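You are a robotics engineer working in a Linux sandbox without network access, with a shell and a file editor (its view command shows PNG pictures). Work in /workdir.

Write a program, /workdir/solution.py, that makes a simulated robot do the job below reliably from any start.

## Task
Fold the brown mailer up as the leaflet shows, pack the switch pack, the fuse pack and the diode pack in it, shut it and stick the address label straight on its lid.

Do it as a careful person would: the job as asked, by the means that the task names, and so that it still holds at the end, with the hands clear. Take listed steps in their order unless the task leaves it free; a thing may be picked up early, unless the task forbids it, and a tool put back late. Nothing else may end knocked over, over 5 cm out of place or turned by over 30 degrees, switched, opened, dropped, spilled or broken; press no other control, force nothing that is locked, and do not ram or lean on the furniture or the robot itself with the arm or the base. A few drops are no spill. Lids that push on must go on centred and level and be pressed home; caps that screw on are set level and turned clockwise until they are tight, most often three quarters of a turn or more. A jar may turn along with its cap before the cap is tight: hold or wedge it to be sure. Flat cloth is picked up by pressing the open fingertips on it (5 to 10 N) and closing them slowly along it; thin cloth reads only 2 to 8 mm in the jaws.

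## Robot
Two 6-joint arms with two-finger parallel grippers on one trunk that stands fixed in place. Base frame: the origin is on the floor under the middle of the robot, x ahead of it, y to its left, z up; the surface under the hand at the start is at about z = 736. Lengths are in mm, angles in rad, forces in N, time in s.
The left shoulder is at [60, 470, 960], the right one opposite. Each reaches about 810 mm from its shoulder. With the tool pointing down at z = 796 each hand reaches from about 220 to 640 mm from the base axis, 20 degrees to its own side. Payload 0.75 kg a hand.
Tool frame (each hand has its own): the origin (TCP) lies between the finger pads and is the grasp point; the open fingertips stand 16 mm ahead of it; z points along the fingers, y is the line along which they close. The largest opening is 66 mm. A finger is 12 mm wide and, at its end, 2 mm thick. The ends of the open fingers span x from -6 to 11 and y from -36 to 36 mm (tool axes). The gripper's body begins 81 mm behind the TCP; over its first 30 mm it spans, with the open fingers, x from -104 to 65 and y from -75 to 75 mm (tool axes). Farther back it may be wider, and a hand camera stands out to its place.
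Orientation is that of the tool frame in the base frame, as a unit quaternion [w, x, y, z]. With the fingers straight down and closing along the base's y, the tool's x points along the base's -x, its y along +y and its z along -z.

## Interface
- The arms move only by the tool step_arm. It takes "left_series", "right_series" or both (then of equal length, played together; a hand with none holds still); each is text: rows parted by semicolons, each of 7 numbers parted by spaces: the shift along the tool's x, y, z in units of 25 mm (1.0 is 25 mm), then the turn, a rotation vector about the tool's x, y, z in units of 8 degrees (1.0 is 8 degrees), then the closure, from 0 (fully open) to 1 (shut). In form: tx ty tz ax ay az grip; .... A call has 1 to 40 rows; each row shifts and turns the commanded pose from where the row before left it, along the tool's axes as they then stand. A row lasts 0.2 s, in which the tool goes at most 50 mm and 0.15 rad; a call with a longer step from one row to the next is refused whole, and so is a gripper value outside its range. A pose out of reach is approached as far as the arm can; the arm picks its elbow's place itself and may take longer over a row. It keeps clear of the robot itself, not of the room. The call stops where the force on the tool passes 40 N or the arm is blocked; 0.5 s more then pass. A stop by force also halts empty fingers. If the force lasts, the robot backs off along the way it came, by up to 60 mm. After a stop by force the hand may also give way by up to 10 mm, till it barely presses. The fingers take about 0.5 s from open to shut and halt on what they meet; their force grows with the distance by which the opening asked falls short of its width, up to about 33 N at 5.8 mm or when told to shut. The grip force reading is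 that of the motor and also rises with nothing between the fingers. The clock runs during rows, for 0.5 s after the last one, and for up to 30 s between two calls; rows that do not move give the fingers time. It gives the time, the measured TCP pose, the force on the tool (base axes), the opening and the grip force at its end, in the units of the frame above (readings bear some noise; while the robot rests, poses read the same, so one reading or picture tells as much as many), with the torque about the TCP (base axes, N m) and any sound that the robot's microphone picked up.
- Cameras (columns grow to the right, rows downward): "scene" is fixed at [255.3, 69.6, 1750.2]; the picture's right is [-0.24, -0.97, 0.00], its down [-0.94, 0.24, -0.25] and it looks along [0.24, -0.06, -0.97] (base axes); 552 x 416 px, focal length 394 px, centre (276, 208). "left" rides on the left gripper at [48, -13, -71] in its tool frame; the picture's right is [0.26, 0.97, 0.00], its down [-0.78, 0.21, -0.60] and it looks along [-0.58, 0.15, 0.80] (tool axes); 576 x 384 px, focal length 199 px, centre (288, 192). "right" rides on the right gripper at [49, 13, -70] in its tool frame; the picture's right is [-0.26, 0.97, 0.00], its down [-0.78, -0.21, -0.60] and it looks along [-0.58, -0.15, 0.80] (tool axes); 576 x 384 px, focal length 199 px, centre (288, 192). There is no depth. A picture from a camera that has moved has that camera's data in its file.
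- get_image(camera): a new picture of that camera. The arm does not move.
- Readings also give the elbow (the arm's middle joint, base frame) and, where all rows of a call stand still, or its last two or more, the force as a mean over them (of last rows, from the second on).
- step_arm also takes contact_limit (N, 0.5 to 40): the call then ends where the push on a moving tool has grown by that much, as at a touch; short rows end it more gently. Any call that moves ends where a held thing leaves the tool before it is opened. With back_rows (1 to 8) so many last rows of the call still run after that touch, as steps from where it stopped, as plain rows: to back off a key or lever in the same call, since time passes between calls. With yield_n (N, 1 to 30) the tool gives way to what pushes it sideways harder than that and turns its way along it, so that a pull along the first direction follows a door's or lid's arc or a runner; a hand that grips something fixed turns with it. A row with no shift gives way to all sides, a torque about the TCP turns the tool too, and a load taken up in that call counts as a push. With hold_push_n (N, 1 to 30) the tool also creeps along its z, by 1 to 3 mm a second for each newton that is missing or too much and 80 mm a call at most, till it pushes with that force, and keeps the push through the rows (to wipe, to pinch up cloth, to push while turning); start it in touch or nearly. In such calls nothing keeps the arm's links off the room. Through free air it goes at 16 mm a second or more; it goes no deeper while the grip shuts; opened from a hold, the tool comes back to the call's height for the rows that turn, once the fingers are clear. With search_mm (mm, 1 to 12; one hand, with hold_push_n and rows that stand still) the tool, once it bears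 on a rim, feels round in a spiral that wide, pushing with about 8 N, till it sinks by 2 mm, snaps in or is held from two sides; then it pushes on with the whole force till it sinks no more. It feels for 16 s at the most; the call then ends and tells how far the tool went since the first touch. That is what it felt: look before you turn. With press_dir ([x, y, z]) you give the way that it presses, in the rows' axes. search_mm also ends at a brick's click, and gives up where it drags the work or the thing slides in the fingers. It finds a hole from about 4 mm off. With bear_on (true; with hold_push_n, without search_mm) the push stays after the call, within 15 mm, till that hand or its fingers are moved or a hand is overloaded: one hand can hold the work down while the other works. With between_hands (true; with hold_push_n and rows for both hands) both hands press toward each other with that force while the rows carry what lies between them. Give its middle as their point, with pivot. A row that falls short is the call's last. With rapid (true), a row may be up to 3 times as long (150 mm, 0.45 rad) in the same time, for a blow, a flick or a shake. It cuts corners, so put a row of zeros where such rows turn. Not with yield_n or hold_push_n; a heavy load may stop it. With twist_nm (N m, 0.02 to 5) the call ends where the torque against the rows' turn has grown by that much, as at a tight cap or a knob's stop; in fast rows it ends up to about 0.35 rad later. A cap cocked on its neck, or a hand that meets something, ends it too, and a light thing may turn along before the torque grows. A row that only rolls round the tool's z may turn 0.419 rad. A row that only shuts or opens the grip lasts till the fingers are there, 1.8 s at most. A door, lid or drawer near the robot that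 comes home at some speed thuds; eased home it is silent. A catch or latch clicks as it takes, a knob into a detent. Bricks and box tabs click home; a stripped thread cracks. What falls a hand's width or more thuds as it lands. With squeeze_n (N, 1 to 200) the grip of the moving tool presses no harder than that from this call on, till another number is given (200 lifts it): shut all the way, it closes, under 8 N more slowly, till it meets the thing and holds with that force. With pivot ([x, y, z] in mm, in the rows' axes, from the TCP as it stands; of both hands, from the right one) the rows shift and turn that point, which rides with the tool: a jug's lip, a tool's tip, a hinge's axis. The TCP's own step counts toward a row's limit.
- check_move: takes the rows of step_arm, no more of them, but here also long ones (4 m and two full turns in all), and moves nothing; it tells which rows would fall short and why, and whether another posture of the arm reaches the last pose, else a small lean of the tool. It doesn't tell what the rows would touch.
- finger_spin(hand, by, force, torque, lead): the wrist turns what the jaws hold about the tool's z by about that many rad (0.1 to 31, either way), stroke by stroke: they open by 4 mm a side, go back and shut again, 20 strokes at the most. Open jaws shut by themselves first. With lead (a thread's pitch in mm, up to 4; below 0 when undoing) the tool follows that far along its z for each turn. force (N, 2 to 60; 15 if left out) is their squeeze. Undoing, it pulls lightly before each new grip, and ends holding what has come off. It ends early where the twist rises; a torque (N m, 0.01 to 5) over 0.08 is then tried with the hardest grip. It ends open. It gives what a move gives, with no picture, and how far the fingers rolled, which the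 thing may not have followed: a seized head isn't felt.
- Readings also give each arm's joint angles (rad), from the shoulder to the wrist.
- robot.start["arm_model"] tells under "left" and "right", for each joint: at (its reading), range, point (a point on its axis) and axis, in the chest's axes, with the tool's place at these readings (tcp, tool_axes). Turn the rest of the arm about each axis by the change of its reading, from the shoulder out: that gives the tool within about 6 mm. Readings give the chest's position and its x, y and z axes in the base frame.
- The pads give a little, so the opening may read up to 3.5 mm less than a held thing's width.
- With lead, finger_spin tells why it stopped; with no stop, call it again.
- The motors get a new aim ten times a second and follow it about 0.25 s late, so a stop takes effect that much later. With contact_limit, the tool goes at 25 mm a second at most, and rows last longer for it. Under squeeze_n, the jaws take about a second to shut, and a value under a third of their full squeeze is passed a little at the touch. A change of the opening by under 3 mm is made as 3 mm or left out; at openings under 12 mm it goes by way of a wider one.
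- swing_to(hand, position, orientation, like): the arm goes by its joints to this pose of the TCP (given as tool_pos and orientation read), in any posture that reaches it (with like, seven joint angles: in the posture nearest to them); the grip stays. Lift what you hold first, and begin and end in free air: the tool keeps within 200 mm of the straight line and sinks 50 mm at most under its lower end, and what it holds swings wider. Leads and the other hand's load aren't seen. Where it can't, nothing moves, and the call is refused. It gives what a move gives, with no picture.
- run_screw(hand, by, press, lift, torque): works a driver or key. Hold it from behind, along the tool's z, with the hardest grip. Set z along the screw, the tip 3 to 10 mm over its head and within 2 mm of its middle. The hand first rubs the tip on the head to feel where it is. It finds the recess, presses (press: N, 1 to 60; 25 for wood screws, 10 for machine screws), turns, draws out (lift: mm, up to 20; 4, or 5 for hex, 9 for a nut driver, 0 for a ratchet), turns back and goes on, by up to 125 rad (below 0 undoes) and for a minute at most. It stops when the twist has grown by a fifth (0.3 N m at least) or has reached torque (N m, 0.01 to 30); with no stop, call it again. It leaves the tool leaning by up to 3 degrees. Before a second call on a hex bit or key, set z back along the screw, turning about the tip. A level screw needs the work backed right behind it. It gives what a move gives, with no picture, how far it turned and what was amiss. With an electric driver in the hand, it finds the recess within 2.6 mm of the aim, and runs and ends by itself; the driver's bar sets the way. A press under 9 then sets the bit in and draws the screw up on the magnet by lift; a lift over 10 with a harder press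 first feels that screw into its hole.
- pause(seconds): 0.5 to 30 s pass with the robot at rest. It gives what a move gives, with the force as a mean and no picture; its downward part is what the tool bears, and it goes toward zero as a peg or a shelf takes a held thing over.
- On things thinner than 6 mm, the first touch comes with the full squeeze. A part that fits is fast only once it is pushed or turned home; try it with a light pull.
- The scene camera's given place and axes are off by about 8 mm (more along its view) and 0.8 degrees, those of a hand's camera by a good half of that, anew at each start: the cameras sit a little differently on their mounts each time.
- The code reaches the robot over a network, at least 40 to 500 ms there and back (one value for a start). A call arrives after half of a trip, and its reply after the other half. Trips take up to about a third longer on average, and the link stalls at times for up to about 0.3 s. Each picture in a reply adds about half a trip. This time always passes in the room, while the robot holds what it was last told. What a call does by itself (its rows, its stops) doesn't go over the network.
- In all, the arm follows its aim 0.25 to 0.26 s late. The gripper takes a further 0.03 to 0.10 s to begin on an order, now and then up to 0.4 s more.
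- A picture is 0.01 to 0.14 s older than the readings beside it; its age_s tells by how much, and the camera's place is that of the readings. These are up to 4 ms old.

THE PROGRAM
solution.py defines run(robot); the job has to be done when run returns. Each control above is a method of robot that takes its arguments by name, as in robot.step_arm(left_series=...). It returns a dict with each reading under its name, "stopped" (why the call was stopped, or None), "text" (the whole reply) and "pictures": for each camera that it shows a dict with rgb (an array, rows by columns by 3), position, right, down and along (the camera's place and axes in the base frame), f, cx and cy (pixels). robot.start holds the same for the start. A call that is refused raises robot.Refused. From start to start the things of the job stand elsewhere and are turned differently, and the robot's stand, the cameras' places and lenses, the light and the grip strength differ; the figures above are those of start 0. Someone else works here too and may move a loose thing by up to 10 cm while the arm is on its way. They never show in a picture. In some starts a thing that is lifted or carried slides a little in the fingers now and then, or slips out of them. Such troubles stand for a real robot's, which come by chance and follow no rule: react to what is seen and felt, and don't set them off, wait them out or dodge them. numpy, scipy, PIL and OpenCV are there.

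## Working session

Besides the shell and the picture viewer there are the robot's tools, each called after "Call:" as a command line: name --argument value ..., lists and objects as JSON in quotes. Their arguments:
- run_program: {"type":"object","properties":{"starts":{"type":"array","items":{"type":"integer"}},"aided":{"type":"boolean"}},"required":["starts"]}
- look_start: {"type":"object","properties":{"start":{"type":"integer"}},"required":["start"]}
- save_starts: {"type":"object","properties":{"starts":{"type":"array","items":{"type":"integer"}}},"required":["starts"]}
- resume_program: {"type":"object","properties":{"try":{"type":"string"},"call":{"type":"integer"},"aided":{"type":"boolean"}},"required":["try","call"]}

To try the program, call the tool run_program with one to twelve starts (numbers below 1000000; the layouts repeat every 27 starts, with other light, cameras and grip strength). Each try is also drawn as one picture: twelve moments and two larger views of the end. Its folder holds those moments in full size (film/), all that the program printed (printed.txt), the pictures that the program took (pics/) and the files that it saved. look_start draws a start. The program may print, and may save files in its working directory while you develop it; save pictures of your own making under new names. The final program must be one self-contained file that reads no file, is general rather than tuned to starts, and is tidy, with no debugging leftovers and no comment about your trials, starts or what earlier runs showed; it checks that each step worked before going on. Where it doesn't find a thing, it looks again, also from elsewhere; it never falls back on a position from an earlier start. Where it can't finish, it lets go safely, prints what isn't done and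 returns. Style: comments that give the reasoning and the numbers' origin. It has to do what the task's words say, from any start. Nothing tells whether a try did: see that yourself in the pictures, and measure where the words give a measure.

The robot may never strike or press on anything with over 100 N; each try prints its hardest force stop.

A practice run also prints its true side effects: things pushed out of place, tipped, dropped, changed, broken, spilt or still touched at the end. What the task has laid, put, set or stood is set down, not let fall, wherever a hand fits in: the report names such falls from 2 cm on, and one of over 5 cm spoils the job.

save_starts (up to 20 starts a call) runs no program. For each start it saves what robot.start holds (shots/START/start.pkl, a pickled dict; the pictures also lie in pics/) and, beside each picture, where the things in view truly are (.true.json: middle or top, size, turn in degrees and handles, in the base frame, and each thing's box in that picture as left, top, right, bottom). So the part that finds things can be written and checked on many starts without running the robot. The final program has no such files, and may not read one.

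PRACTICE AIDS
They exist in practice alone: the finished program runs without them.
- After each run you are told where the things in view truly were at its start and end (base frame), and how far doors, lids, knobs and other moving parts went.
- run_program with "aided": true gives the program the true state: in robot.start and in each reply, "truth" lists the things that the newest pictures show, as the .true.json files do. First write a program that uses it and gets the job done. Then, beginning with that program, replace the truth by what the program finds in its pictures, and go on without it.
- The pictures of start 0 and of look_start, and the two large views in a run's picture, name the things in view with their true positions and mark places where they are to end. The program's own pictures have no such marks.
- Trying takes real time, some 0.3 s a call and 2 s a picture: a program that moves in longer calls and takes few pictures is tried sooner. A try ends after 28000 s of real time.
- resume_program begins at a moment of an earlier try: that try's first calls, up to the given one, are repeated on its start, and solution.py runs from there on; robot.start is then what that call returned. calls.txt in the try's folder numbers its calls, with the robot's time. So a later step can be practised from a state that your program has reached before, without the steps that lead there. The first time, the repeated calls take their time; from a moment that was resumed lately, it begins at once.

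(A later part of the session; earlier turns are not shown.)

Call:
resume_program --try "028_start8" --call 52 --aided true

```text
start 8: the program crashed; ended at 124 s after 8 calls; force stops 0; side effects: none; picture: runs/033_start8/film.png
truly, at the start (base frame, mm): brown mailer middle [460.0, -242.0, 746.0], turned 3.0 degrees; switch pack middle [305.0, 65.0, 753.0], turned 39.0 degrees; brown mailer inside top [460.0, -238.0, 748.0], turned 3.0 degrees; fuse pack middle [399.0, 77.0, 753.0], turned 27.0 degrees; diode pack middle [413.0, 158.0, 753.0], turned 112.0 degrees; address label middle [541.0, 6.0, 820.0], turned -60.0 degrees; brown mailer left outer wall middle [346.0, -249.0, 746.0], turned to -0.0 degrees (shut 90.0, open 0.0); brown mailer left wall top middle [311.0, -251.0, 746.0], turned to -0.0 degrees (shut 90.0, open 0.0); brown mailer left back ear middle [353.0, -167.0, 746.0], turned to 0.0 degrees (shut 90.0, open 0.0); brown mailer tuck flap middle [446.0, -1.0, 746.0], turned to -0.0 degrees (shut 90.0, open 0.0); brown mailer left inner wall middle [277.0, -253.0, 746.0], turned to -0.0 degrees (shut 90.0, open 0.0); brown mailer left front ear middle [363.0, -330.0, 746.0], turned to -0.0 degrees (shut 90.0, open 0.0); brown mailer back wall middle [456.0, -159.0, 746.0], turned to -0.0 degrees (shut 90.0, open 0.0); brown mailer left lid wing middle [356.0, -84.0, 746.0], turned to 0.0 degrees (shut 90.0, open 0.0); brown mailer front wall middle [465.0, -325.0, 746.0], turned to 0.0 degrees (shut 90.0, open 0.0); brown mailer lid middle [451.0, -78.0, 746.0], turned to -0.0 degrees (shut 90.0, open 0.0)
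truly, at the end (base frame, mm): brown mailer middle [460.0, -242.0, 746.0], turned 3.0 degrees; switch pack middle [305.0, 65.0, 753.0], turned 39.0 degrees; brown mailer inside top [460.0, -238.0, 748.0], turned 3.0 degrees; fuse pack middle [399.0, 77.0, 753.0], turned 27.0 degrees; diode pack middle [413.0, 158.0, 753.0], turned 112.0 degrees; address label middle [541.0, 6.0, 820.0], turned -60.0 degrees; brown mailer right lid wing middle [546.0, -73.0, 746.0], turned to 0.0 degrees (shut 90.0, open 0.0); brown mailer right back ear middle [558.0, -155.0, 746.0], turned to 0.0 degrees (shut 90.0, open 0.0); label feeder middle [593.0, 36.0, 782.0], turned -60.0 degrees; brown mailer right inner wall middle [644.0, -232.0, 746.0], turned to -0.0 degrees (shut 90.0, open 0.0); brown mailer right wall top middle [610.0, -234.0, 746.0], turned to -0.0 degrees (shut 90.0, open 0.0); brown mailer right outer wall middle [575.0, -236.0, 746.0], turned to -0.0 degrees (shut 90.0, open 0.0); leaflet middle [804.0, -157.0, 878.0], turned -87.0 degrees; brown mailer tuck flap middle [446.0, -1.0, 746.0], turned to -0.0 degrees (shut 90.0, open 0.0); brown mailer lid middle [451.0, -78.0, 746.0], turned to -0.0 degrees (shut 90.0, open 0.0); brown mailer back wall middle [456.0, -159.0, 746.0], turned to -0.0 degrees (shut 90.0, open 0.0)
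truly, parts that move: brown mailer left outer wall turns from 90 (shut) to 0 (open) degrees: -0 at the start, -0 to -0 on the way, -0 at the end; brown mailer left wall top turns from 90 (shut) to 0 (open) degrees: -0 at the start, -0 to -0 on the way, -0 at the end; brown mailer left back ear turns from 90 (shut) to 0 (open) degrees: 0 at the start, 0 to 0 on the way, 0 at the end; brown mailer tuck flap turns from 90 (shut) to 0 (open) degrees: -0 at the start, -0 to -0 on the way, -0 at the end; brown mailer left inner wall turns from 90 (shut) to 0 (open) degrees: -0 at the start, -0 to -0 on the way, -0 at the end; brown mailer left front ear turns from 90 (shut) to 0 (open) degrees: -0 at the start, -0 to -0 on the way, -0 at the end; brown mailer back wall turns from 90 (shut) to 0 (open) degrees: -0 at the start, -0 to -0 on the way, -0 at the end; brown mailer left lid wing turns from 90 (shut) to 0 (open) degrees: 0 at the start, 0 to 0 on the way, 0 at the end
test
```

```bash
cd /workdir && cat runs/032_start4/log.txt runs/033_start8/log.txt | cut -c1-260; cat dev/tr.py; cat runs/032_start4/calls.txt | tail -12 | cut -c1-200
```

```text
51 106s step 0 [40]
55 114s look (552.2,-89.2)/-40.2 M[550,-93,747]/-41/0 
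60 124s STOP stopped in row 22 (left hand): the force on the tool passed its limit at 40 N (the readings are from after the stop); the commanded pose is now the me
62 126s move:528 < drag:1502 < g:1631 < slide:1478 < engage:1451 < g:1631 < main:1678 < run:1660 Setback('a move was cut short (stopped in row 22 (left hand): the force on the tool passed )')
51 112s step 0 [40]
55 119s look (637.4,44.3)/-44.7 M[460,-242,746]/3/0 
59 122s hold_for:1490 < slide:1476 < engage:1451 < g:1631 < main:1678 < run:1660 Setback('the arms find no hold to slide the mailer by')
"""python3 dev/tr.py run first last [arms] : tips and forces in the mailer frame"""
from util import *
FINGER=int(os.environ.get("F",0))
def states(run):
    for e in entries(run):
        if 'left_tool_pos' in e and e.get('mailer') and e.get('cmd'):
            A={}
            for n,c in e['cmd'].items():
                a=A[n]=Arm.__new__(Arm); a.name=n; a.shoulder=SHOULDER[n]; a.reply=e; a.sent,a.q,a.sense,a.push,a.zero,a.trim,a.foot,a.mount=c
            yield e,A
def tip(a,M,q=None):
    T=M@a.tool(q); g=a.reading('gripper_width'); P=apply(T,[[x,y*g/2,TIP_Z] for x in TIP_X for y in(-1,1)])
    return np.r_[apply(T,fingertip(FINGER,g))[:2],P[:,2].min()]
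if __name__=='__main__':
  for e,A in states(sys.argv[1]):
    if int(sys.argv[2])<=e['n']<=int(sys.argv[3]):
        o=[]; M=inverse(e['mailer'][0])
        for n,a in A.items():
            if n[0] in (sys.argv[4:] or ['lr'])[0]: o+=[n[0],tip(a,M,a.q),'is',tip(a,M),f'g{a.reading("gripper_width"):.1f}',rotate(M,a.reading('wrist_force')).round().astype(int)]
        print(e['n'],*o)
51 106.5 s get_image
52 113.5 s step_arm
53 113.6 s get_image
54 113.7 s get_image
55 113.8 s get_image
56 115.4 s step_arm
57 116.4 s step_arm
58 117.4 s step_arm
59 119.0 s step_arm
60 124.0 s step_arm
61 124.8 s swing_to
62 125.6 s swing_to
```

```bash
cd /workdir && python3 - <<'E'
import re
s=open('dev/hooks.py').read()
a=s.index("    for f in [os.environ['STATE']]"); b=s.index("    SPY.n=st['n']")
s=s[:a]+'''    me=os.getcwd().split('_')[-1]
    for f in [os.environ['STATE']] if 'STATE' in os.environ else [f for f in open('/workdir/dev/resume.txt').read().split() if f.split('/')[0].split('_')[-1]==me]:
        st=pickle.load(gzip.open(f'/workdir/runs/{f}.gz'))
        if all(norm(np.subtract(st['arms'][0]['reply'][k],SPY.start[k]))<3 for k in('left_tool_pos','right_tool_pos')) and abs(st['arms'][0]['reply']['time']-SPY.start['time'])<10: break
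    else: raise SystemExit('no state matches')
'''+s[b:]
open('dev/hooks.py','w').write(s)
E
cd dev; python3 tr.py 032_start4 52 62; cat util.py
```

```text
52 l [-184.    -3.1   46.5] is [-186.6   -2.5   42.9] g0.0 [-20   7   2] r [109.7  -2.1  46.5] is [108.5  -3.2  42.4] g0.0 [ -7 -21   3]
56 l [-184.     4.4    9. ] is [-185.8    5.2    4.4] g0.0 [-1 -1  6] r [113.4   4.4   9. ] is [111.8   3.1   4.4] g0.0 [ -8 -22   4]
57 l [-184.     4.4    9. ] is [-184.9    4.7    4.8] g0.0 [24 -9 -6] r [113.4   4.4   9. ] is [113.4   4.4   8.4] g0.0 [ 7 21 -6]
58 l [-184.     4.4    9. ] is [-183.2    4.9    9.7] g0.0 [-2  0 -5] r [113.4   4.4   9. ] is [113.4   4.4   8.4] g0.0 [ 6 21 -6]
59 l [-184.     4.4    3. ] is [-181.6    4.4    3.8] g0.0 [-18   6  13] r [113.4   4.4   3. ] is [114.3   5.5   3.5] g0.0 [ -8 -20  15]
60 l [-97.5 214.    3. ] is [-119.5  195.9    1.2] g0.4 [21  2  0] r [-44.9 -78.8   3. ] is [  7.9 -68.5   3.6] g0.0 [-1 16  3]
61 l [-119.5  195.9    1.2] is [-119.5  195.9    1.2] g0.4 [-2  0  7] r [-44.9 -78.8   3. ] is [  8.  -68.2   3.5] g0.0 [ 0 16  3]
62 l [-119.5  195.9    1.2] is [-119.4  195.8    1.2] g0.4 [-3 -1  7] r [  8.  -68.2   3.5] is [  8.3 -68.3   3.5] g0.0 [-1 -3  9]
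import sys,pickle,time,json,glob,os; sys.path.insert(0,'/workdir')
from lib import *
from tru import truth
np.set_printoptions(suppress=True,linewidth=200,precision=1)
def pic(f):
    d=json.load(open(f[:-4]+'.json')); d['rgb']=cv2.imread(f)[...,::-1].copy(); return d
def entries(run):
    f=open(f'/workdir/runs/{run}/log.pkl','rb'); L=[]
    while 1:
        try: L.append(pickle.load(f))
        except Exception: return L
def grid(ims,cols,out='/workdir/v/s.png'):
    ims=list(ims); ims+=[0*ims[0]]*(-len(ims)%cols); cv2.imwrite(out,np.vstack([np.hstack(ims[i:i+cols]) for i in range(0,len(ims),cols)])[...,::-1])
```

View /workdir/runs/032_start4/film.png

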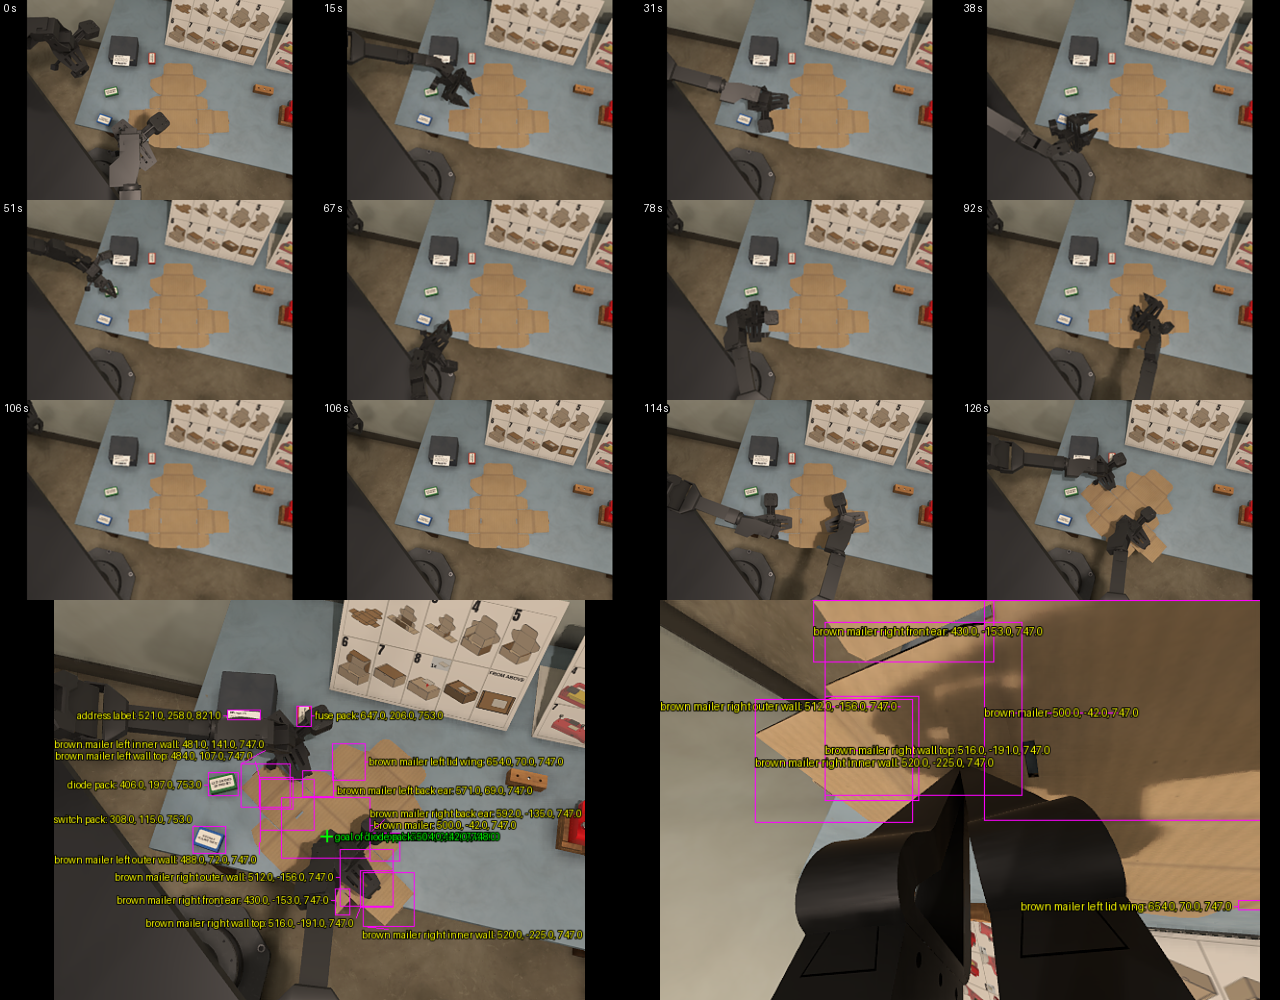

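```bash
cd /workdir && cat dev/ed.py && python3 - <<'E'
import sys; sys.path.insert(0,'dev')
from ed import sub
sub('55','''def standing_walls(shape):
    return []
''','''def standing_walls(shape):
    """The walls that the mailer can be slid by.  A locked side wall is stiffer than the others."""
    sides = [f'{side} outer wall' for side in SIDES if shape.locked(side)]
    return sides + ['front wall'] * (shape.angles['front wall'] > 65)


def pinching(shape, name):
    """The open fingers come down on both sides of a standing wall."""
    def keys_for(shape, ways):
        tool = shape.frame[name] @ placed(ways.axes, TIP, ways.spot)
        on = Key(tool, 26, shape, speed=60.0)
        return [backed_off(on, 20, 25), on]

    panel = PANELS[name]
    spots = spots_on(name, 45, (-32, 32), MID) if name == 'front wall' else spots_on(name, 48, (-25, 0, 25), 4.8)
    ways = all_ways(spots, heading(panel.outward) + np.arange(-50, 51, 12.5), [0], (90, 270))
    return Stroke(shape, ways._replace(cost=3 + 3 * ways.axes[:, :3, 2] @ panel.outward), keys_for, fingers=BOTH)
''')
sub('20','''    for side, sx in (('right', 1), ('left', -1)):
''','''    for side, sx in SIDES.items():
''')
sub('20','''MID = CARD / 2
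''','''MID = CARD / 2
SIDES = {'right': 1, 'left': -1}
''')
sub('20','''    def corners(self, name):''','''    def locked(self, side):
        """Whether this side's wall is rolled in all the way."""
        return sum(self.angles[f'{side} {part}'] for part in ('outer wall', 'wall top', 'inner wall')) > 255

    def corners(self, name):''')
s=open('src/58_planning.py').read()
a=s.index('def hold_strain'); b=s.index('class Stations')
s=s[:a]+'''def hold_strain(room, shape, stations):
    """Roughly how hard it is to shift and to turn the mailer at these stations: from 0 (easy) to 1 (impossible)."""
    spots = lying_spots(shape)
    there = apply(stations[:, None], spots)
    left, right = np.maximum([(norm((there - shoulder) * LEVEL) - 600) / 60 for shoulder in SHOULDER.values()],
                             (45 - room.from_edge[room.cells(there)]) / 25)
    a, b = np.nonzero(norm(spots - spots[:, None]) > DRAG_SPREAD)
    turning = np.maximum(left[:, a], right[:, b]).min(1, initial=1)
    for name, shoulder in itertools.product(standing_walls(shape), SHOULDER.values()):
        wrists = apply(pinching(shape, name).keys[-1].tool, -HAND * Z)
        reach = norm(wrists - apply(inverse(stations), shoulder)[:, None]).min(1, initial=np.inf)
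        turning = np.minimum(turning, (reach - 535) / 55)
    return np.minimum(turning, np.minimum(left, right).min(1, initial=1)), turning


'''+s[b:]
open('src/58_planning.py','w').write(s)
sub('58','''        self.crowding = np.maximum(self.crowding, hold_strain(room, mailer.at(np.eye(4)), self.poses))
        toll = np.where(self.crowding < 1, 1 + 30 * self.crowding ** 2, np.inf)
''','''        strains = np.maximum(self.crowding, hold_strain(room, mailer.at(np.eye(4)), self.poses))
        toll, turning_toll = np.where(strains < 1, 1 + 30 * strains ** 2, np.inf)
        self.crowding = strains[0]
''')
sub('58','''            links.append(np.c_[a, b, length * np.where(length > 0, toll[b], 0)][length < 40])
''','''            tolls = np.maximum(turning_toll[a], turning_toll[b]) if step[2] else toll[b]
            links.append(np.c_[a, b, length * np.where(length > 0, tolls, 0)][length < 40])
''')
s=open('src/65_handling.py').read()
a=s.index('    def slide('); b=s.index('    def perform(')
s=s[:a]+'''    def slide(self, track):
        """Slide the mailer along the track as far as one hold allows."""
        carry, parts, track = self.hold_for(track)
        if self.approach(parts):
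            carry(parts, np.concatenate([[self.mailer.pose], track[1:]]))
            self.look(*[part.arm for part in parts])

    def hold_for(self, track):
        """The hold with which the mailer gets farthest: how it is used, its parts and its stretch of the track."""
        arms, shape = self.rig.arms, self.shape
        holds = [(self.tow, Task([pinching(shape, name)]), [arm], track) for name in standing_walls(shape) for arm in arms]
        if len(lying_spots(shape)):
            press = pressing(shape, lying_spots(shape))
            holds.append((self.drag, Task([press] * 2, lambda a, b: np.where(norm(a - b) > DRAG_SPREAD, 0, np.inf)), arms, track))
            # One fingertip can shift the blank but not turn it.
            straight = np.r_[True, np.cumprod(abs(wrap(yaw_of(track[1:]) - yaw_of(track[1]))) < 5) > 0]
            holds += [(self.drag, Task([press]), [arm], pose_of(track[0, :3, :3], track[straight, :3, 3])) for arm in arms]
        costs = [[np.maximum.accumulate(way_costs(self.room, *part, poses)) for part in zip(users, task.strokes)]
                 for _, task, users, poses in holds]
        for limit, least in ((5, min(len(track), 4)), (20, 2)):
            for count, ((carry, task, users, poses), cost) in itertools.product(range(len(track), least - 1, -1), zip(holds, costs)):
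                if count <= len(poses):
                    cost, parts = pair_up(users, task, [c[count - 1] for c in cost], poses[:count][::-3])
                    if cost < limit:
                        return carry, parts, poses[:count]
        raise Setback('the arms find no hold to slide the mailer by')

    def drag(self, parts, track):
        """Drag the blank by the friction of fingertips, looking after every few steps whether it still follows."""
        holds = {part.arm: inverse(track[0]) @ self.keys(part)[-1].tool for part in parts}
        self.press(parts, DRAGGING_FORCE)
        poses = Stations.in_steps(track, 10)
        for first in range(0, len(poses) - 1, 6):
            leg, paths = poses[first:first + 7], [Path(arm) for arm in holds]
            for path, hold in zip(paths, holds.values()):
                for q, ahead in zip(path.arm.solve(leg[1:] @ hold), unit(np.diff(apply(leg @ hold, TIP), axis=0))):
                    path.through([q], push=DRAGGING_FORCE * (0.9 * ahead - Z))
            self.rig.move(*paths)
            self.mailer = self.mailer.at(leg[-1])
            self.look(*holds)
            if max(norm(apply(self.mailer.pose @ hold, TIP) - apply(arm.tool(), TIP)) for arm, hold in holds.items()) > 14:
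                break
        self.lift_off(*holds)

    def tow(self, parts, track):
        """Take the mailer along by a wall.  That is lifted a little, so that the arm's sag does not press it on the table."""
        (part,), rig = parts, self.rig
        arm, (above, on) = part.arm, self.keys(part)
        rig.move(self.path(part, [above]))
        rig.settle(arm, within=2)
        rig.move(self.path(part, [on]).wait(gap=0).wait(1.0), squeeze_n=15)
        tools = Stations.in_steps(track, 16) @ inverse(track[0]) @ on.tool
        rig.move(Path(arm).by(6 * Z, 20).through(arm.solve(shift(6 * Z) @ tools)).by(-6 * Z, 20))
        self.mailer = self.mailer.at(track[-1])
        rig.move(Path(arm).wait(gap=on.gap).wait(0.6).line(self.keys(part)[0].tool, 60), squeeze_n=200)

    def recover(self):
        """After a setback: let go, get clear and look afresh."""
        low = [arm for arm in self.rig.arms if arm.tool()[2, 3] < self.rig.table_z + 60]
        self.lift_off(*low)
        self.park()
        self.look()

'''+s[b:]
s=s.replace("HOLDING_FORCE, DRAGGING_FORCE = 16.0, 8.0","HOLDING_FORCE, DRAGGING_FORCE = 16.0, 10.0").replace("for _ in range(8):\n            cost, parts = cast_task","for _ in range(14):\n            cost, parts = cast_task")
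open('src/65_handling.py','w').write(s)
sub('58','''    def track(self, goal):''','''    @classmethod
    def in_steps(cls, track, step):
        return np.concatenate([track[:1]] + [between(a, b, np.linspace(0, 1, int(cls.apart(a, b) / step) + 2)[1:])
                                             for a, b in zip(track, track[1:])])

    def track(self, goal):''')
sub('58','''        """The track to a station that serves the first''','''        """A station that serves the first''')
sub('58',"return self.track(max(served, key=served.get))","return max(served, key=served.get)")
s=open('src/65_handling.py').read()
a=s.index('        later = iter(later)'); b=s.index('    def press(')
s=s[:a]+'''        goal = None
        for _ in range(14):
            cost, parts = cast_task(self.room, self.rig.arms, task, self.mailer.pose)
            if cost > 7 or goal is not None:
                stations = Stations(self.room, self.mailer)
                arrived = goal is not None and Stations.apart(stations.start, stations.poses[goal]) < 14
                if goal is None or stations.effort[goal] == np.inf or (arrived and not parts):
                    later, tasks = itertools.tee(later)
                    goal = stations.best_for(self.rig.arms, itertools.chain([task], tasks), self.random)
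                if not parts or Stations.apart(stations.start, stations.poses[goal]) > 14:
                    self.slide(stations.track(goal))
                    continue
            if self.approach(parts):
                return parts
        raise Setback('the mailer does not get to where it can be worked on')

'''+s[b:]
open('src/65_handling.py','w').write(s)
E
cat > dev/x_back.py <<'E'
STEPS=[(pry_front_wall,'pry',{'front wall':25},lambda A:A['front wall']>14),
 (pry_tuck,'pry',{'tuck':20},lambda A:A['tuck']>13 or A['back wall']>20),
 (lift_lid,'perform',{'back wall':37,'lid':9},lambda A:A['back wall']>25),
 (lambda s:crease_back_wall(s,152),'perform',{'back wall':87},lambda A:A['back wall']>70),
 (lambda s:crease_front_wall(s,152),'perform',{'front wall':87},lambda A:A['front wall']>70)]
def main(robot):
    steps(begin(robot,Handler),STEPS)
E
cat >> dev/aid.py <<'E'
trace(Handler,'tow',lambda b,r,parts,track:wstr(parts[0])+ps(track[-1]))
def steps(b,STEPS,tries=2):
    for i,(t,how,out,done) in enumerate(STEPS):
      for k in range(tries+1):
        if done(b.mailer.angles): break
        if k==tries: return
        def later():
            s=b.shape.bent(out)
            for t,_,o,_ in STEPS[i+1:]: yield t(s); s=s.bent(o)
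        task=t(b.shape); log('step',i,[len(k.ways.cost) for k in task.strokes])
        try:
            parts=b.engage(task,later())
            getattr(b,how)(parts); b.look(*[p.arm for p in parts]); save(b,'')
        except Setback as e: log('SETBACK',e); b.recover()
E
sed -i "s/    if t!=LAST\[0\]: LAST\[0\]=t; return/    if t!=LAST[0] and not any(x.push.any() for x in b.rig.arms): LAST[0]=t; return/" dev/aid.py
sed -i "s/S.Bench.look=lambda s,\*a,\*\*k:S.log('look',S.ps(s.mailer.pose),S.astr(s.mailer.angles))/S.Bench.look=lambda s,*a,**k:None/" dev/mock.py
N=30 ./go.sh x_back 028_start5/state_52 028_start4/state_51 028_start8/state_52
```

```text
def sub(f,a,b):
    import glob
    f=glob.glob(f'/workdir/src/{f}*.py')[0] if f[0].isdigit() else '/workdir/'+f
    s=open(f).read(); assert s.count(a)==1,(f,a,s.count(a)); open(f,'w').write(s.replace(a,b))
52 107s step 0 [40]
53 111s engage R@[55,-114,0] az-180 el90 r360
60 125s step 1 [30]
60 125s standing_walls:1074 < hold_strain:1183 < __init__:1201 < engage:1475 < g:1688 < steps:1731 < main:1740 < run:1717 TypeError("can't multiply sequence by non-int of type 'numpy.bool'")
```

```bash
cd /workdir && python3 - <<'E'
import sys; sys.path.insert(0,'dev')
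from ed import sub
sub('55',"return sides + ['front wall'] * (shape.angles['front wall'] > 65)","return sides + (['front wall'] if shape.angles['front wall'] > 65 else [])")
E
N=30 ./go.sh x_back
```

```text
52 107s step 0 [40]
53 111s engage R@[55,-114,0] az-180 el90 r360
60 125s step 1 [30]
68 145s drag (340.0,-160.0)/-131.2
74 164s drag (320.0,-120.0)/-150.0
75 169s engage R@[-30,271,0] az-0 el90 r180
82 182s step 2 [84, 308]
83 188s engage R@[-30,260,0] az90 el40 r90 L@[-20,-15,3] az-90 el68 r225
88 208s step 3 [74, 244]
89 213s engage R@[-58,150,0] az90 el15 r135 L@[-138,-10,3] az-120 el54 r180
94 242s step 4 [90, 290]
95 251s engage R@[-62,-104,0] az-60 el40 r270 L@[-138,-40,3] az-150 el54 r270
```

Call:
resume_program --try "028_start5" --call 52 --aided true

```text
start 5: the program crashed; ended at 267 s after 106 calls; force stops 0; side effects: none; picture: runs/034_start5/film.png
truly, at the start (base frame, mm): brown mailer middle [483.0, -221.0, 749.0], turned -131.0 degrees; switch pack middle [357.0, 49.0, 756.0], turned 148.0 degrees; brown mailer inside top [486.0, -223.0, 751.0], turned -131.0 degrees; fuse pack middle [453.0, 124.0, 756.0], turned 171.0 degrees; diode pack middle [320.0, 213.0, 756.0], turned -158.0 degrees; address label middle [577.0, 152.0, 823.0], turned -78.0 degrees; brown mailer right front ear middle [355.0, -245.0, 749.0], turned to -0.0 degrees (shut 90.0, open 0.0); brown mailer front wall middle [421.0, -167.0, 749.0], turned to 0.0 degrees (shut 90.0, open 0.0); brown mailer right outer wall middle [408.0, -308.0, 749.0], turned to -0.0 degrees (shut 90.0, open 0.0); brown mailer right wall top middle [386.0, -334.0, 749.0], turned to -0.0 degrees (shut 90.0, open 0.0); brown mailer right inner wall middle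 [364.0, -360.0, 749.0], turned to -0.0 degrees (shut 90.0, open 0.0); brown mailer left front ear middle [488.0, -90.0, 749.0], turned to -0.0 degrees (shut 90.0, open 0.0); brown mailer right back ear middle [478.0, -352.0, 749.0], turned to 0.0 degrees (shut 90.0, open 0.0); brown mailer back wall middle [546.0, -275.0, 749.0], turned to -0.0 degrees (shut 90.0, open 0.0); brown mailer left outer wall middle [558.0, -133.0, 749.0], turned to -0.0 degrees (shut 90.0, open 0.0); brown mailer left wall top middle [581.0, -107.0, 749.0], turned to -0.0 degrees (shut 90.0, open 0.0)
truly, at the end (base frame, mm): brown mailer middle [387.0, -56.0, 752.0], turned -153.0 degrees; switch pack middle [355.0, 52.0, 756.0], turned 147.0 degrees; brown mailer inside top [389.0, -59.0, 754.0], turned -153.0 degrees; fuse pack middle [453.0, 124.0, 756.0], turned 171.0 degrees; diode pack middle [320.0, 213.0, 756.0], turned -158.0 degrees; address label middle [577.0, 152.0, 823.0], turned -78.0 degrees; brown mailer tuck flap middle [496.0, -271.0, 752.0], turned to 6.6 degrees (shut 90.0, open 0.0); brown mailer lid middle [461.0, -202.0, 750.0], turned to -0.5 degrees (shut 90.0, open 0.0); brown mailer left lid wing middle [546.0, -159.0, 750.0], turned to 0.1 degrees (shut 90.0, open 0.0); brown mailer right lid wing middle [376.0, -245.0, 750.0], turned to 0.1 degrees (shut 90.0, open 0.0); brown mailer back wall middle [424.0, -130.0, 752.0], turned to -0.2 degrees (shut 90.0, open 0.0); brown mailer right back ear middle [332.0, -175.0, 752.0], turned to 0.0 degrees (shut 90.0, open 0.0); brown mailer left outer wall middle [489.0, -4.0, 752.0], turned to -0.1 degrees (shut 90.0, open 0.0); brown mailer left wall top middle [520.0, 12.0, 752.0], turned to -0.0 degrees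 (shut 90.0, open 0.0); brown mailer right outer wall middle [284.0, -107.0, 752.0], turned to -0.0 degrees (shut 90.0, open 0.0); brown mailer left inner wall middle [551.0, 27.0, 752.0], turned to -0.0 degrees (shut 90.0, open 0.0)
truly, parts that move: brown mailer right front ear turns from 90 (shut) to 0 (open) degrees: -0 at the start, -0 to 0.3 on the way, 0.3 at the end; brown mailer front wall turns from 90 (shut) to 0 (open) degrees: 0 at the start, 0 to 60.2 on the way, 26.3 at the end; brown mailer right outer wall turns from 90 (shut) to 0 (open) degrees: -0 at the start, -0 to 0.7 on the way, -0 at the end; brown mailer right wall top turns from 90 (shut) to 0 (open) degrees: -0 at the start, -0 to 0.2 on the way, 0.2 at the end; brown mailer right inner wall turns from 90 (shut) to 0 (open) degrees: -0 at the start, -0 to -0 on the way, 0 at the end; brown mailer left front ear turns from 90 (shut) to 0 (open) degrees: -0 at the start, -0 to -0 on the way, 0 at the end; brown mailer right back ear turns from 90 (shut) to 0 (open) degrees: 0 at the start, 0 to 0 on the way, 0 at the end; brown mailer back wall turns from 90 (shut) to 0 (open) degrees: -0 at the start, -0.5 to -0 on the way, -0.2 at the end
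test
```

```bash
cd /workdir && cat > lg.sh <<'E'
#!/bin/bash
# lg.sh [run prefix]: logs of the last run
cd /workdir/runs; p=${1:-$(ls | tail -1 | cut -c1-3)}; for d in $p*; do echo "== $d"; grep -v SAVED $d/log.txt | tail -${N:-40} | cut -c1-${W:-170}; echo states $(grep SAVED $d/log.txt | cut -d' ' -f1); done
E
chmod +x lg.sh; ./lg.sh
```

```text
== 034_start5
52 108s step 0 [40]
55 111s look (482.0,-224.8)/-131.2 M[483,-221,749]/-131/0 
55 111s engage R@[55,-114,0] az-180 el90 r360
63 128s look (488.4,-235.5)/-131.9 M[491,-231,749]/-131/0 F8
63 128s step 0 [40]
66 131s engage R@[55,-114,0] az-180 el90 r360
80 154s look (489.0,-234.4)/-130.8 M[491,-230,749]/-130/0 F27
80 154s step 1 [30]
96 176s drag (420.0,-80.0)/-130.8
98 176s look (444.9,-142.8)/-144.6 M[446,-139,749]/-144/0 F27
113 199s drag (400.0,-80.0)/-144.6
115 199s look (424.5,-96.0)/-157.1 M[426,-92,749]/-157/0 F26
130 221s drag (400.0,-80.0)/-150.0
133 221s look (398.5,-79.2)/-151.7 M[399,-75,749]/-151/0 F26
136 228s engage R@[-30,271,0] az-0 el90 r180
144 245s look (395.5,-74.8)/-153.4 M[396,-70,749]/-153/0 F26
144 245s step 1 [30]
147 247s engage R@[-30,271,0] az-0 el90 r180
158 267s look (387.5,-60.7)/-153.7 M[387,-56,752]/-153/0 F26 tuck7
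states 63 80 144 158
```

```bash
cd /workdir/dev; F=1 python3 tr.py 034_start5 53 79 r; F=1 python3 tr.py 034_start5 134 157 r; cat x_pry.py
```

```text
53 r [  55.  -116.7   30.4] is [  56.8 -117.1   28.3] g66.0 [10 -2  4]
56 r [  55.  -116.7    7.4] is [  55.4 -117.     6.9] g66.0 [1 0 5]
57 r [  55.  -115.4    0.4] is [  55.4 -114.2    0.7] g63.2 [-7  1 24]
58 r [  55.  -114.     3.7] is [  55.8 -112.6    3.9] g62.8 [ 9 -3 20]
59 r [  55.  -109.3    4.6] is [  55.6 -107.9    4.2] g62.3 [ 8 -5 20]
60 r [ 55.  -94.3  10.9] is [ 57.6 -91.1   4.6] g43.8 [ 2 -1 13]
61 r [ 57.5 -88.   38.9] is [ 59.5 -87.8  33.8] g66.0 [ 1 -1 -7]
64 r [  55.  -116.7   30.4] is [  57.5 -116.4   24.7] g66.0 [-14   3  -5]
67 r [  55.  -116.7    7.4] is [  56.6 -116.4    5.6] g66.0 [-2  0  4]
68 r [  55.  -116.7    7.4] is [  55.9 -117.1    5.6] g66.0 [12 -2  4]
69 r [  55.  -116.7    7.4] is [  55.7 -116.6    4.5] g66.0 [-10   2  -6]
70 r [  55.  -116.7    7.4] is [  55.6 -116.5    4.4] g66.0 [-13   2  -7]
71 r [  55.  -116.7    7.4] is [  58.2 -116.9    5.1] g66.0 [-9  2 -8]
72 r [  55.  -116.7    7.4] is [  54.7 -116.5    6.6] g66.0 [ 0  0 -6]
73 r [  55.  -114.7    0.5] is [  53.2 -114.4    0.7] g61.9 [-2  0 18]
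74 r [  55.  -112.8    3.9] is [  55.4 -113.1    3.2] g60.4 [ 5 -4 13]
75 r [  55.  -108.2    5. ] is [  55.3 -108.6    3.6] g60.0 [ 5 -5 13]
76 r [  55.  -100.4    6.3] is [  55.5 -100.9    4.8] g59.1 [ 6 -5 14]
77 r [ 55.  -90.2   7.3] is [ 55.2 -91.3   4.9] g58.9 [ 6 -7 15]
78 r [ 55.  -78.3  40.4] is [ 56.  -76.7  38.5] g65.6 [ 2 -2 -8]
134 r [-30.  207.5  30.4] is [-30.6 206.9  27.4] g66.0 [18 -3  2]
137 r [-30.  207.5   7.4] is [-30.  207.1   5.1] g66.0 [-4  0  4]
138 r [-30.  207.5   7.4] is [-29.7 207.7   7.3] g66.0 [ 6  0 -5]
139 r [-30.  209.9   0.5] is [-32.1 209.4  -0.1] g61.1 [-8  2 21]
140 r [-30.  210.1   3.7] is [-29.3 208.9   3.4] g60.7 [-12   1   9]
141 r [-30.  220.1   8.3] is [-26.7 213.2   3.3] g38.9 [-7 -3 17]
142 r [-26.9 193.9  42.7] is [-26.2 194.2  39.2] g65.7 [ 2  0 -6]
145 r [-30.  207.6  30.4] is [-28.9 210.   27.1] g65.7 [-1  1  5]
148 r [-30.  207.6   7.4] is [-29.1 209.4   2.9] g65.7 [-4  0  5]
149 r [-30.  207.6   7.4] is [-27.6 205.9   3.7] g65.7 [ 1  0 -7]
150 r [-30.  207.6   7.4] is [-30.1 206.3   6.4] g65.7 [-4  1 -7]
151 r [-30.  207.6   7.4] is [-29.1 207.3   7.1] g65.7 [ 2  0 -6]
152 r [-30.  210.1   0.5] is [-30.7 208.9   0.5] g60.8 [-11   1  21]
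153 r [-30.  210.2   3.7] is [-29.6 208.5   3.4] g60.4 [-18   1   7]
154 r [-30.  210.3   4.7] is [-29.5 208.8   3.5] g59.8 [ 3  0 17]
155 r [-30.  218.1  10.6] is [-26.4 212.4   3.9] g40.5 [ 2 -2 11]
156 r [-26.6 191.4  39.8] is [-24.9 191.2  38.2] g65.7 [ 2  1 -7]
def trial(b,name,spots,force,squeeze,tilt,inset=0):
    rig=b.rig; part,=b.engage([prying(b.shape,name,spots)]); arm=part.arm
    hover,down,*_=b.keys(part); f=part.stroke.ways.finger[part.way]
    pivot=apply(down.tool,fingertip(-f,OPEN+4)); ax=rotate(b.mailer.pose,hinge_axis(name)); T=lambda a:turn(ax,a+2,pivot)@down.tool
    rig.move(Path(arm).line(shift(7*Z)@T(tilt),40)); rig.settle(arm,within=1.3)
    rig.move(Path(arm).line(T(tilt),15).wait(.6,push=-force*Z)); o=[]
    def rec():
        g=arm.reading('gripper_width'); P=PANELS[name]; h=tipm(b,arm,-f,g); e=tipm(b,arm,f,g)
        o.append(f"[g{g:.1f} h{(h-P.hinge)@P.outward:.1f},{h[2]:.1f} e{e[2]:.1f} a{SPY.angles()[name]:.0f}]"); return g
    rig.move(Path(arm).wait(gap=0).wait(1.2),squeeze_n=squeeze); g0=rec()
    try:
        for a in(2,8):
            rig.move(Path(arm).line(T(a),30,fingertip(-f,OPEN)))
            if rec()<g0-6: break
        else: rig.move(Path(arm).line(T(-1),30,fingertip(-f,OPEN)))
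    except Setback: o.append('stop')
    rig.move(Path(arm).wait(push=NO_PUSH).wait(gap=OPEN).by(3*Z,10).line(hover.tool),squeeze_n=200)
    log(name[0],force,squeeze,tilt,*o)
def main(robot):
    b=begin(robot,Handler); Handler.engage=Handler.engage.__closure__[0].cell_contents if callable(Handler.engage.__closure__[0].cell_contents) else Handler.engage
    Bench.look=Bench.look.__closure__[0].cell_contents if Bench.look.__closure__ else Bench.look
    for name,spots in(('tuck',[(x,271,0) for x in(0,)]),('left inner wall',[(-215,y,0) for y in(-28,)]),('front wall',[(x,-114.3,0) for x in(40,)])):
      for squeeze in(9,14):
        for tilt in(-2.0,-2.5,-3):
            try: trial(b,name,spots,18,squeeze,tilt)
            except Setback as e: log(e)
```

View /workdir/runs/034_start5/film.png

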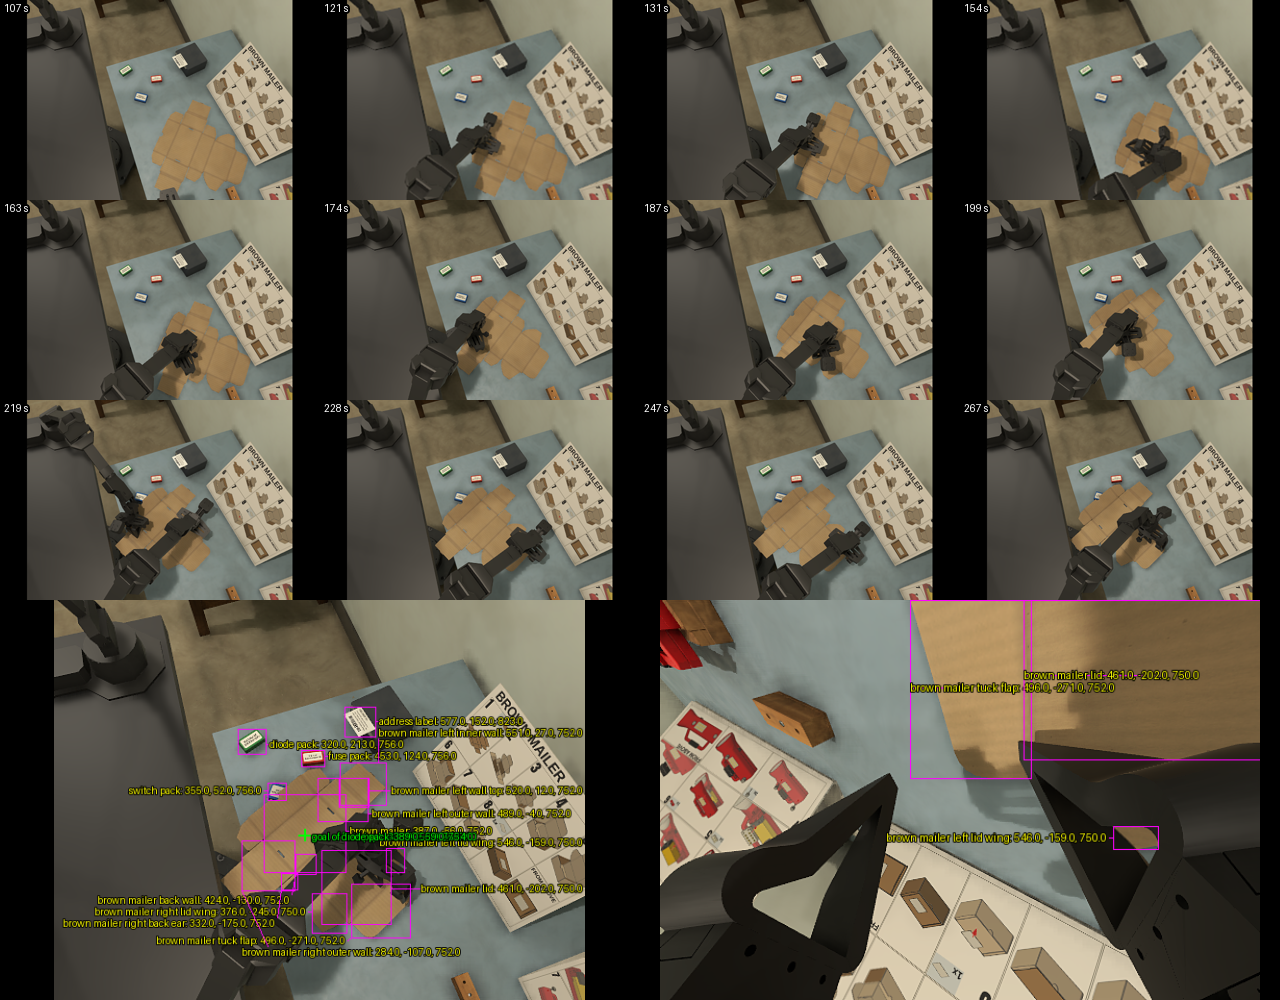

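```bash
cd /workdir && python3 - <<'E'
import sys; sys.path.insert(0,'dev')
from ed import sub
s=open('src/65_handling.py').read()
a=s.index("        rig.move(Path(part.arm).line(down.tool, 15)")
s=s[:a]+'''        rig.move(Path(part.arm).line(down.tool, 15).wait(0.6, push=push).wait(gap=50).wait(1.0), squeeze_n=9.5)
        rig.move(self.path(part, [key._replace(gap=50, push=push, speed=45) for key in rocking]))
        self.lift_off(part.arm, gap=OPEN)
'''
open('src/65_handling.py','w').write(s)
E
N=3 ./go.sh x_back
```

```text
88 236s step 4 [90, 290]
89 244s engage R@[-62,-104,0] az-60 el40 r270 L@[-138,-40,3] az-150 el54 r270
```

Call:
resume_program --try "028_start4" --call 51 --aided true

```text
start 4: the program crashed; ended at 247 s after 119 calls; force stops 0; side effects: none; picture: runs/035_start4/film.png
truly, at the start (base frame, mm): brown mailer middle [550.0, -93.0, 747.0], turned -41.0 degrees; switch pack middle [308.0, 115.0, 753.0], turned 121.0 degrees; brown mailer inside top [552.0, -90.0, 748.0], turned -41.0 degrees; fuse pack middle [647.0, 206.0, 753.0], turned -130.0 degrees; diode pack middle [406.0, 197.0, 753.0], turned -25.0 degrees; address label middle [521.0, 258.0, 821.0], turned -44.0 degrees; brown mailer left front ear middle [419.0, -88.0, 747.0], turned to -0.0 degrees (shut 90.0, open 0.0); brown mailer left wall top middle [436.0, 5.0, 747.0], turned to -0.0 degrees (shut 90.0, open 0.0); brown mailer left inner wall middle [410.0, 27.0, 747.0], turned to -0.0 degrees (shut 90.0, open 0.0); brown mailer left outer wall middle [462.0, -18.0, 747.0], turned to -0.0 degrees (shut 90.0, open 0.0); brown mailer front wall middle [496.0, -155.0, 747.0], turned to 0.0 degrees (shut 90.0, open 0.0); label feeder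 middle [563.0, 301.0, 783.0], turned -44.0 degrees; brown mailer left back ear middle [525.0, 36.0, 747.0], turned to 0.0 degrees (shut 90.0, open 0.0); brown mailer right front ear middle [574.0, -221.0, 747.0], turned to -0.0 degrees (shut 90.0, open 0.0); brown mailer back wall middle [604.0, -30.0, 747.0], turned to -0.0 degrees (shut 90.0, open 0.0); brown mailer left lid wing middle [584.0, 94.0, 747.0], turned to 0.0 degrees (shut 90.0, open 0.0)
truly, at the end (base frame, mm): brown mailer middle [481.0, -15.0, 747.0], turned -146.0 degrees; switch pack middle [308.0, 115.0, 753.0], turned 121.0 degrees; fuse pack middle [647.0, 206.0, 753.0], turned -130.0 degrees; diode pack middle [406.0, 197.0, 753.0], turned -25.0 degrees; address label middle [521.0, 258.0, 821.0], turned -44.0 degrees; brown mailer front wall middle [434.0, 53.0, 747.0], turned to 0.0 degrees (shut 90.0, open 0.0); brown mailer right front ear middle [350.0, -6.0, 747.0], turned to 0.1 degrees (shut 90.0, open 0.0); brown mailer right outer wall middle [386.0, -80.0, 747.0], turned to 0.0 degrees (shut 90.0, open 0.0); brown mailer right wall top middle [357.0, -100.0, 747.0], turned to 0.1 degrees (shut 90.0, open 0.0); brown mailer back wall middle [528.0, -84.0, 747.0], turned to -0.0 degrees (shut 90.0, open 0.0); brown mailer left front ear middle [520.0, 110.0, 747.0], turned to 0.0 degrees (shut 90.0, open 0.0); brown mailer right back ear middle [442.0, -140.0, 747.0], turned to 0.2 degrees (shut 90.0, open 0.0); brown mailer left outer wall middle [576.0, 49.0, 747.0], turned to 0.0 degrees (shut 90.0, open 0.0); brown mailer right inner wall middle [329.0, -119.0, 747.0], turned to -0.0 degrees (shut 90.0, open 0.0); brown mailer left back ear middle [612.0, -25.0, 747.0], turned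 to 0.0 degrees (shut 90.0, open 0.0); brown mailer left wall top middle [605.0, 69.0, 747.0], turned to 0.1 degrees (shut 90.0, open 0.0)
truly, parts that move: brown mailer left front ear turns from 90 (shut) to 0 (open) degrees: -0 at the start, -0 to -0 on the way, 0 at the end; brown mailer left wall top turns from 90 (shut) to 0 (open) degrees: -0 at the start, -0.1 to 0.1 on the way, 0.1 at the end; brown mailer left inner wall turns from 90 (shut) to 0 (open) degrees: -0 at the start, -0 to 0.1 on the way, 0 at the end; brown mailer left outer wall turns from 90 (shut) to 0 (open) degrees: -0 at the start, -0 to -0 on the way, 0 at the end; brown mailer front wall turns from 90 (shut) to 0 (open) degrees: 0 at the start, 0 to 0 on the way, 0 at the end; brown mailer left back ear turns from 90 (shut) to 0 (open) degrees: 0 at the start, 0 to 0.1 on the way, 0 at the end; brown mailer right front ear turns from 90 (shut) to 0 (open) degrees: -0 at the start, -0 to 0.1 on the way, 0.1 at the end; brown mailer back wall turns from 90 (shut) to 0 (open) degrees: -0 at the start, -0 to -0 on the way, -0 at the end
test
```

```bash
cd /workdir && ./lg.sh
```

```text
== 035_start4
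51 106s step 0 [40]
55 114s look (552.1,-89.2)/-40.2 M[550,-93,747]/-41/0 
64 124s drag (520.0,-20.0)/-120.0
67 124s look (550.1,-67.3)/-55.6 M[548,-71,747]/-56/0 
81 140s drag (520.0,-20.0)/-120.0
84 140s look (534.7,-39.5)/-69.0 M[533,-43,747]/-69/0 
101 157s drag (520.0,0.0)/-140.0
104 157s look (538.7,-41.1)/-109.4 M[537,-45,747]/-110/0 
128 182s drag (520.0,20.0)/-150.0
131 182s look (519.0,22.1)/-148.7 M[518,19,747]/-149/0 
141 196s drag (500.0,0.0)/-148.7
143 196s look (489.8,-7.1)/-148.2 M[488,-10,747]/-149/0 
146 203s engage R@[55,-114,0] az-0 el70 r180
158 224s look (486.3,-9.3)/-146.7 M[485,-12,747]/-147/0 
158 224s step 0 [40]
161 228s engage R@[25,-114,0] az-0 el70 r180
170 247s look (482.7,-11.9)/-145.3 M[481,-15,747]/-146/0 
states 158 170
```

```bash
cd /workdir/dev; python3 tr.py 035_start4 56 101 | cut -c1-150; F=-1 python3 tr.py 035_start4 153 170 r; F=1 python3 tr.py 035_start4 153 155 r
```

```text
56 l [-184.     4.4    9. ] is [-185.9    5.2    4.2] g0.0 [ 8 -4  6] r [113.4   4.4   9. ] is [111.8   2.8   4.4] g0.0 [ -8 -22   4]
57 l [-184.     4.4    9. ] is [-185.9    5.8    4.9] g0.0 [12 -4 -6] r [113.4   4.4   9. ] is [112.8   3.6   5.4] g0.0 [-10 -23   3]
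58 l [-184.     4.4    9. ] is [-182.3    4.8    8.5] g0.0 [ 1  0 -6] r [113.4   4.4   9. ] is [113.2   4.2   7.6] g0.0 [-1 -1 -6]
59 l [-184.     4.4    3. ] is [-181.9    5.1    3.9] g0.0 [ 0 -1 14] r [113.4   4.4   3. ] is [114.5   5.4   3.4] g0.0 [-1 -2 14]
60 l [-183.9   82.5    3. ] is [-185.9   93.4    4.1] g0.0 [13 -6  6] r [100.1  -6.    3. ] is [93.8 -7.3  3.6] g0.0 [13 21  4]
64 l [-185.7   23.1   47.3] is [-184.1   21.2   47.8] g0.0 [ 3  1 -6] r [106.4  -2.   47.4] is [107.4  -2.6  43.5] g0.0 [ 2 24 -6]
68 l [-184.7   -5.5   46.5] is [-184.9   -5.9   44.2] g0.0 [-20   0   2] r [109.7  -2.1  46.5] is [108.8  -3.3  40.6] g0.0 [ 0 27 -3]
72 l [-188.5    1.     9. ] is [-190.4    1.     5. ] g0.0 [-3  0  4] r [113.4   4.4   9. ] is [112.7   4.    5.6] g0.0 [ -1 -14   4]
73 l [-188.5    1.     9. ] is [-185.6    0.2    8.7] g0.0 [ 3  0 -4] r [113.4   4.4   9. ] is [112.3   5.    9.7] g0.0 [-1 -6 -4]
74 l [-188.5    1.     9. ] is [-190.1    0.7    6. ] g0.0 [22  0 -7] r [113.4   4.4   9. ] is [112.3   5.3  10.1] g0.0 [ 0 -6 -5]
75 l [-188.5    1.     9. ] is [-187.9    1.1   10.4] g0.0 [-2 -1 -6] r [113.4   4.4   9. ] is [112.4   5.3  10.1] g0.0 [-1 -6 -5]
76 l [-188.5    1.     3. ] is [-187.4    1.8    3.9] g0.0 [ 4 -1 12] r [113.4   4.4   3. ] is [113.1   6.6   3.9] g0.0 [-1  1 14]
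77 l [-210.5   55.2    3. ] is [-216.2   62.2    3.9] g0.0 [15 -2  5] r [ 82.7 -16.8   3. ] is [ 76.  -18.8   3.8] g0.0 [ 4 19  7]
81 l [-189.8    8.6   47.4] is [-189.4    7.2   49. ] g0.0 [-1  0 -6] r [104.8  -3.2  47.4] is [106.3  -5.   43.3] g0.0 [-5 21 -6]
85 l [-107.   -84.4   46.5] is [-105.7  -85.6   44.3] g0.0 [-15  -3   3] r [110.4  72.3  44.2] is [110.1  69.6  36.5] g0.0 [-1  1  4]
89 l [-107.   -76.9    9. ] is [-106.2  -77.3    6.7] g0.0 [-15  -3   4] r [110.4  84.    9. ] is [110.1  82.4   5. ] g0.0 [  4 -21   5]
90 l [-107.   -76.9    9. ] is [-109.3  -77.7    5.2] g0.0 [20  3 -6] r [110.4  84.    9. ] is [109.7  85.9   9. ] g0.0 [ 0 -2 -6]
91 l [-107.   -76.9    9. ] is [-105.8  -77.4    8.6] g0.0 [-1  0 -4] r [110.4  84.    9. ] is [109.7  85.9   9. ] g0.0 [ 0 -3 -6]
92 l [-107.   -76.9    3. ] is [-104.6  -75.5    3.7] g0.0 [-10  -2  13] r [110.4  84.    3. ] is [110.1  86.    3.6] g0.0 [ 0 -7 16]
93 l [-124.9  -28.7    3. ] is [-130.7  -18.9    3.7] g0.0 [14  1  1] r [135.7  43.7   3. ] is [137.9  40.9   4. ] g0.0 [-4 14  5]
97 l [-126.3  -37.2    3. ] is [-133.7  -28.9    3.6] g0.0 [ -6 -13  14] r [131.8  43.5   3. ] is [134.5  41.5   4. ] g0.0 [-8 15  6]
101 l [-118.8  -76.4   47.3] is [-119.9  -77.4   45.3] g0.0 [ 6 15 -6] r [113.3  70.3  45.2] is [114.3  69.8  40.8] g0.0 [-14   9  -6]
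153 r [ 50.5 -50.9   7.4] is [ 50.7 -51.4   7.8] g65.9 [ 3  2 -6]
154 r [ 50.5 -52.9   0.5] is [ 49.3 -53.3   0.6] g62.0 [ 7  4 19]
155 r [ 50.5 -54.3  11. ] is [ 54.1 -52.3   4. ] g49.1 [-8 -3 16]
156 r [ 60.8 -32.5  34.9] is [ 62.  -33.5  35. ] g65.9 [-14  -3  -7]
159 r [ 20.5 -50.9  30.4] is [ 20.2 -50.7  27.9] g65.9 [6 3 3]
162 r [ 20.5 -50.9   7.4] is [ 22.7 -50.3   1.6] g65.9 [10  4  4]
163 r [ 20.5 -50.9   7.4] is [ 20.4 -51.5   6.1] g65.9 [-23 -11  -6]
164 r [ 20.5 -50.9   7.4] is [ 20.4 -51.5   6.1] g65.9 [-25 -11  -5]
165 r [ 20.5 -50.9   7.4] is [ 20.9 -51.2   6.4] g65.9 [-24 -11  -6]
166 r [ 20.5 -53.1   0.5] is [ 20.5 -53.8   0.9] g61.6 [-19  -9  22]
167 r [ 20.5 -54.3  11. ] is [ 24.8 -52.3   3.9] g49.1 [-13  -3  17]
168 r [ 31.6 -32.6  35. ] is [ 32.5 -31.9  33.4] g65.9 [-16  -2  -8]
153 r [  50.5 -116.8    7.4] is [  50.7 -117.3    7.8] g65.9 [ 3  2 -6]
154 r [  50.5 -114.8    0.5] is [  49.4 -115.3    0.6] g62.0 [ 7  4 19]
155 r [ 50.5 -85.8  11. ] is [ 53.9 -84.2   4. ] g49.1 [-8 -3 16]
```

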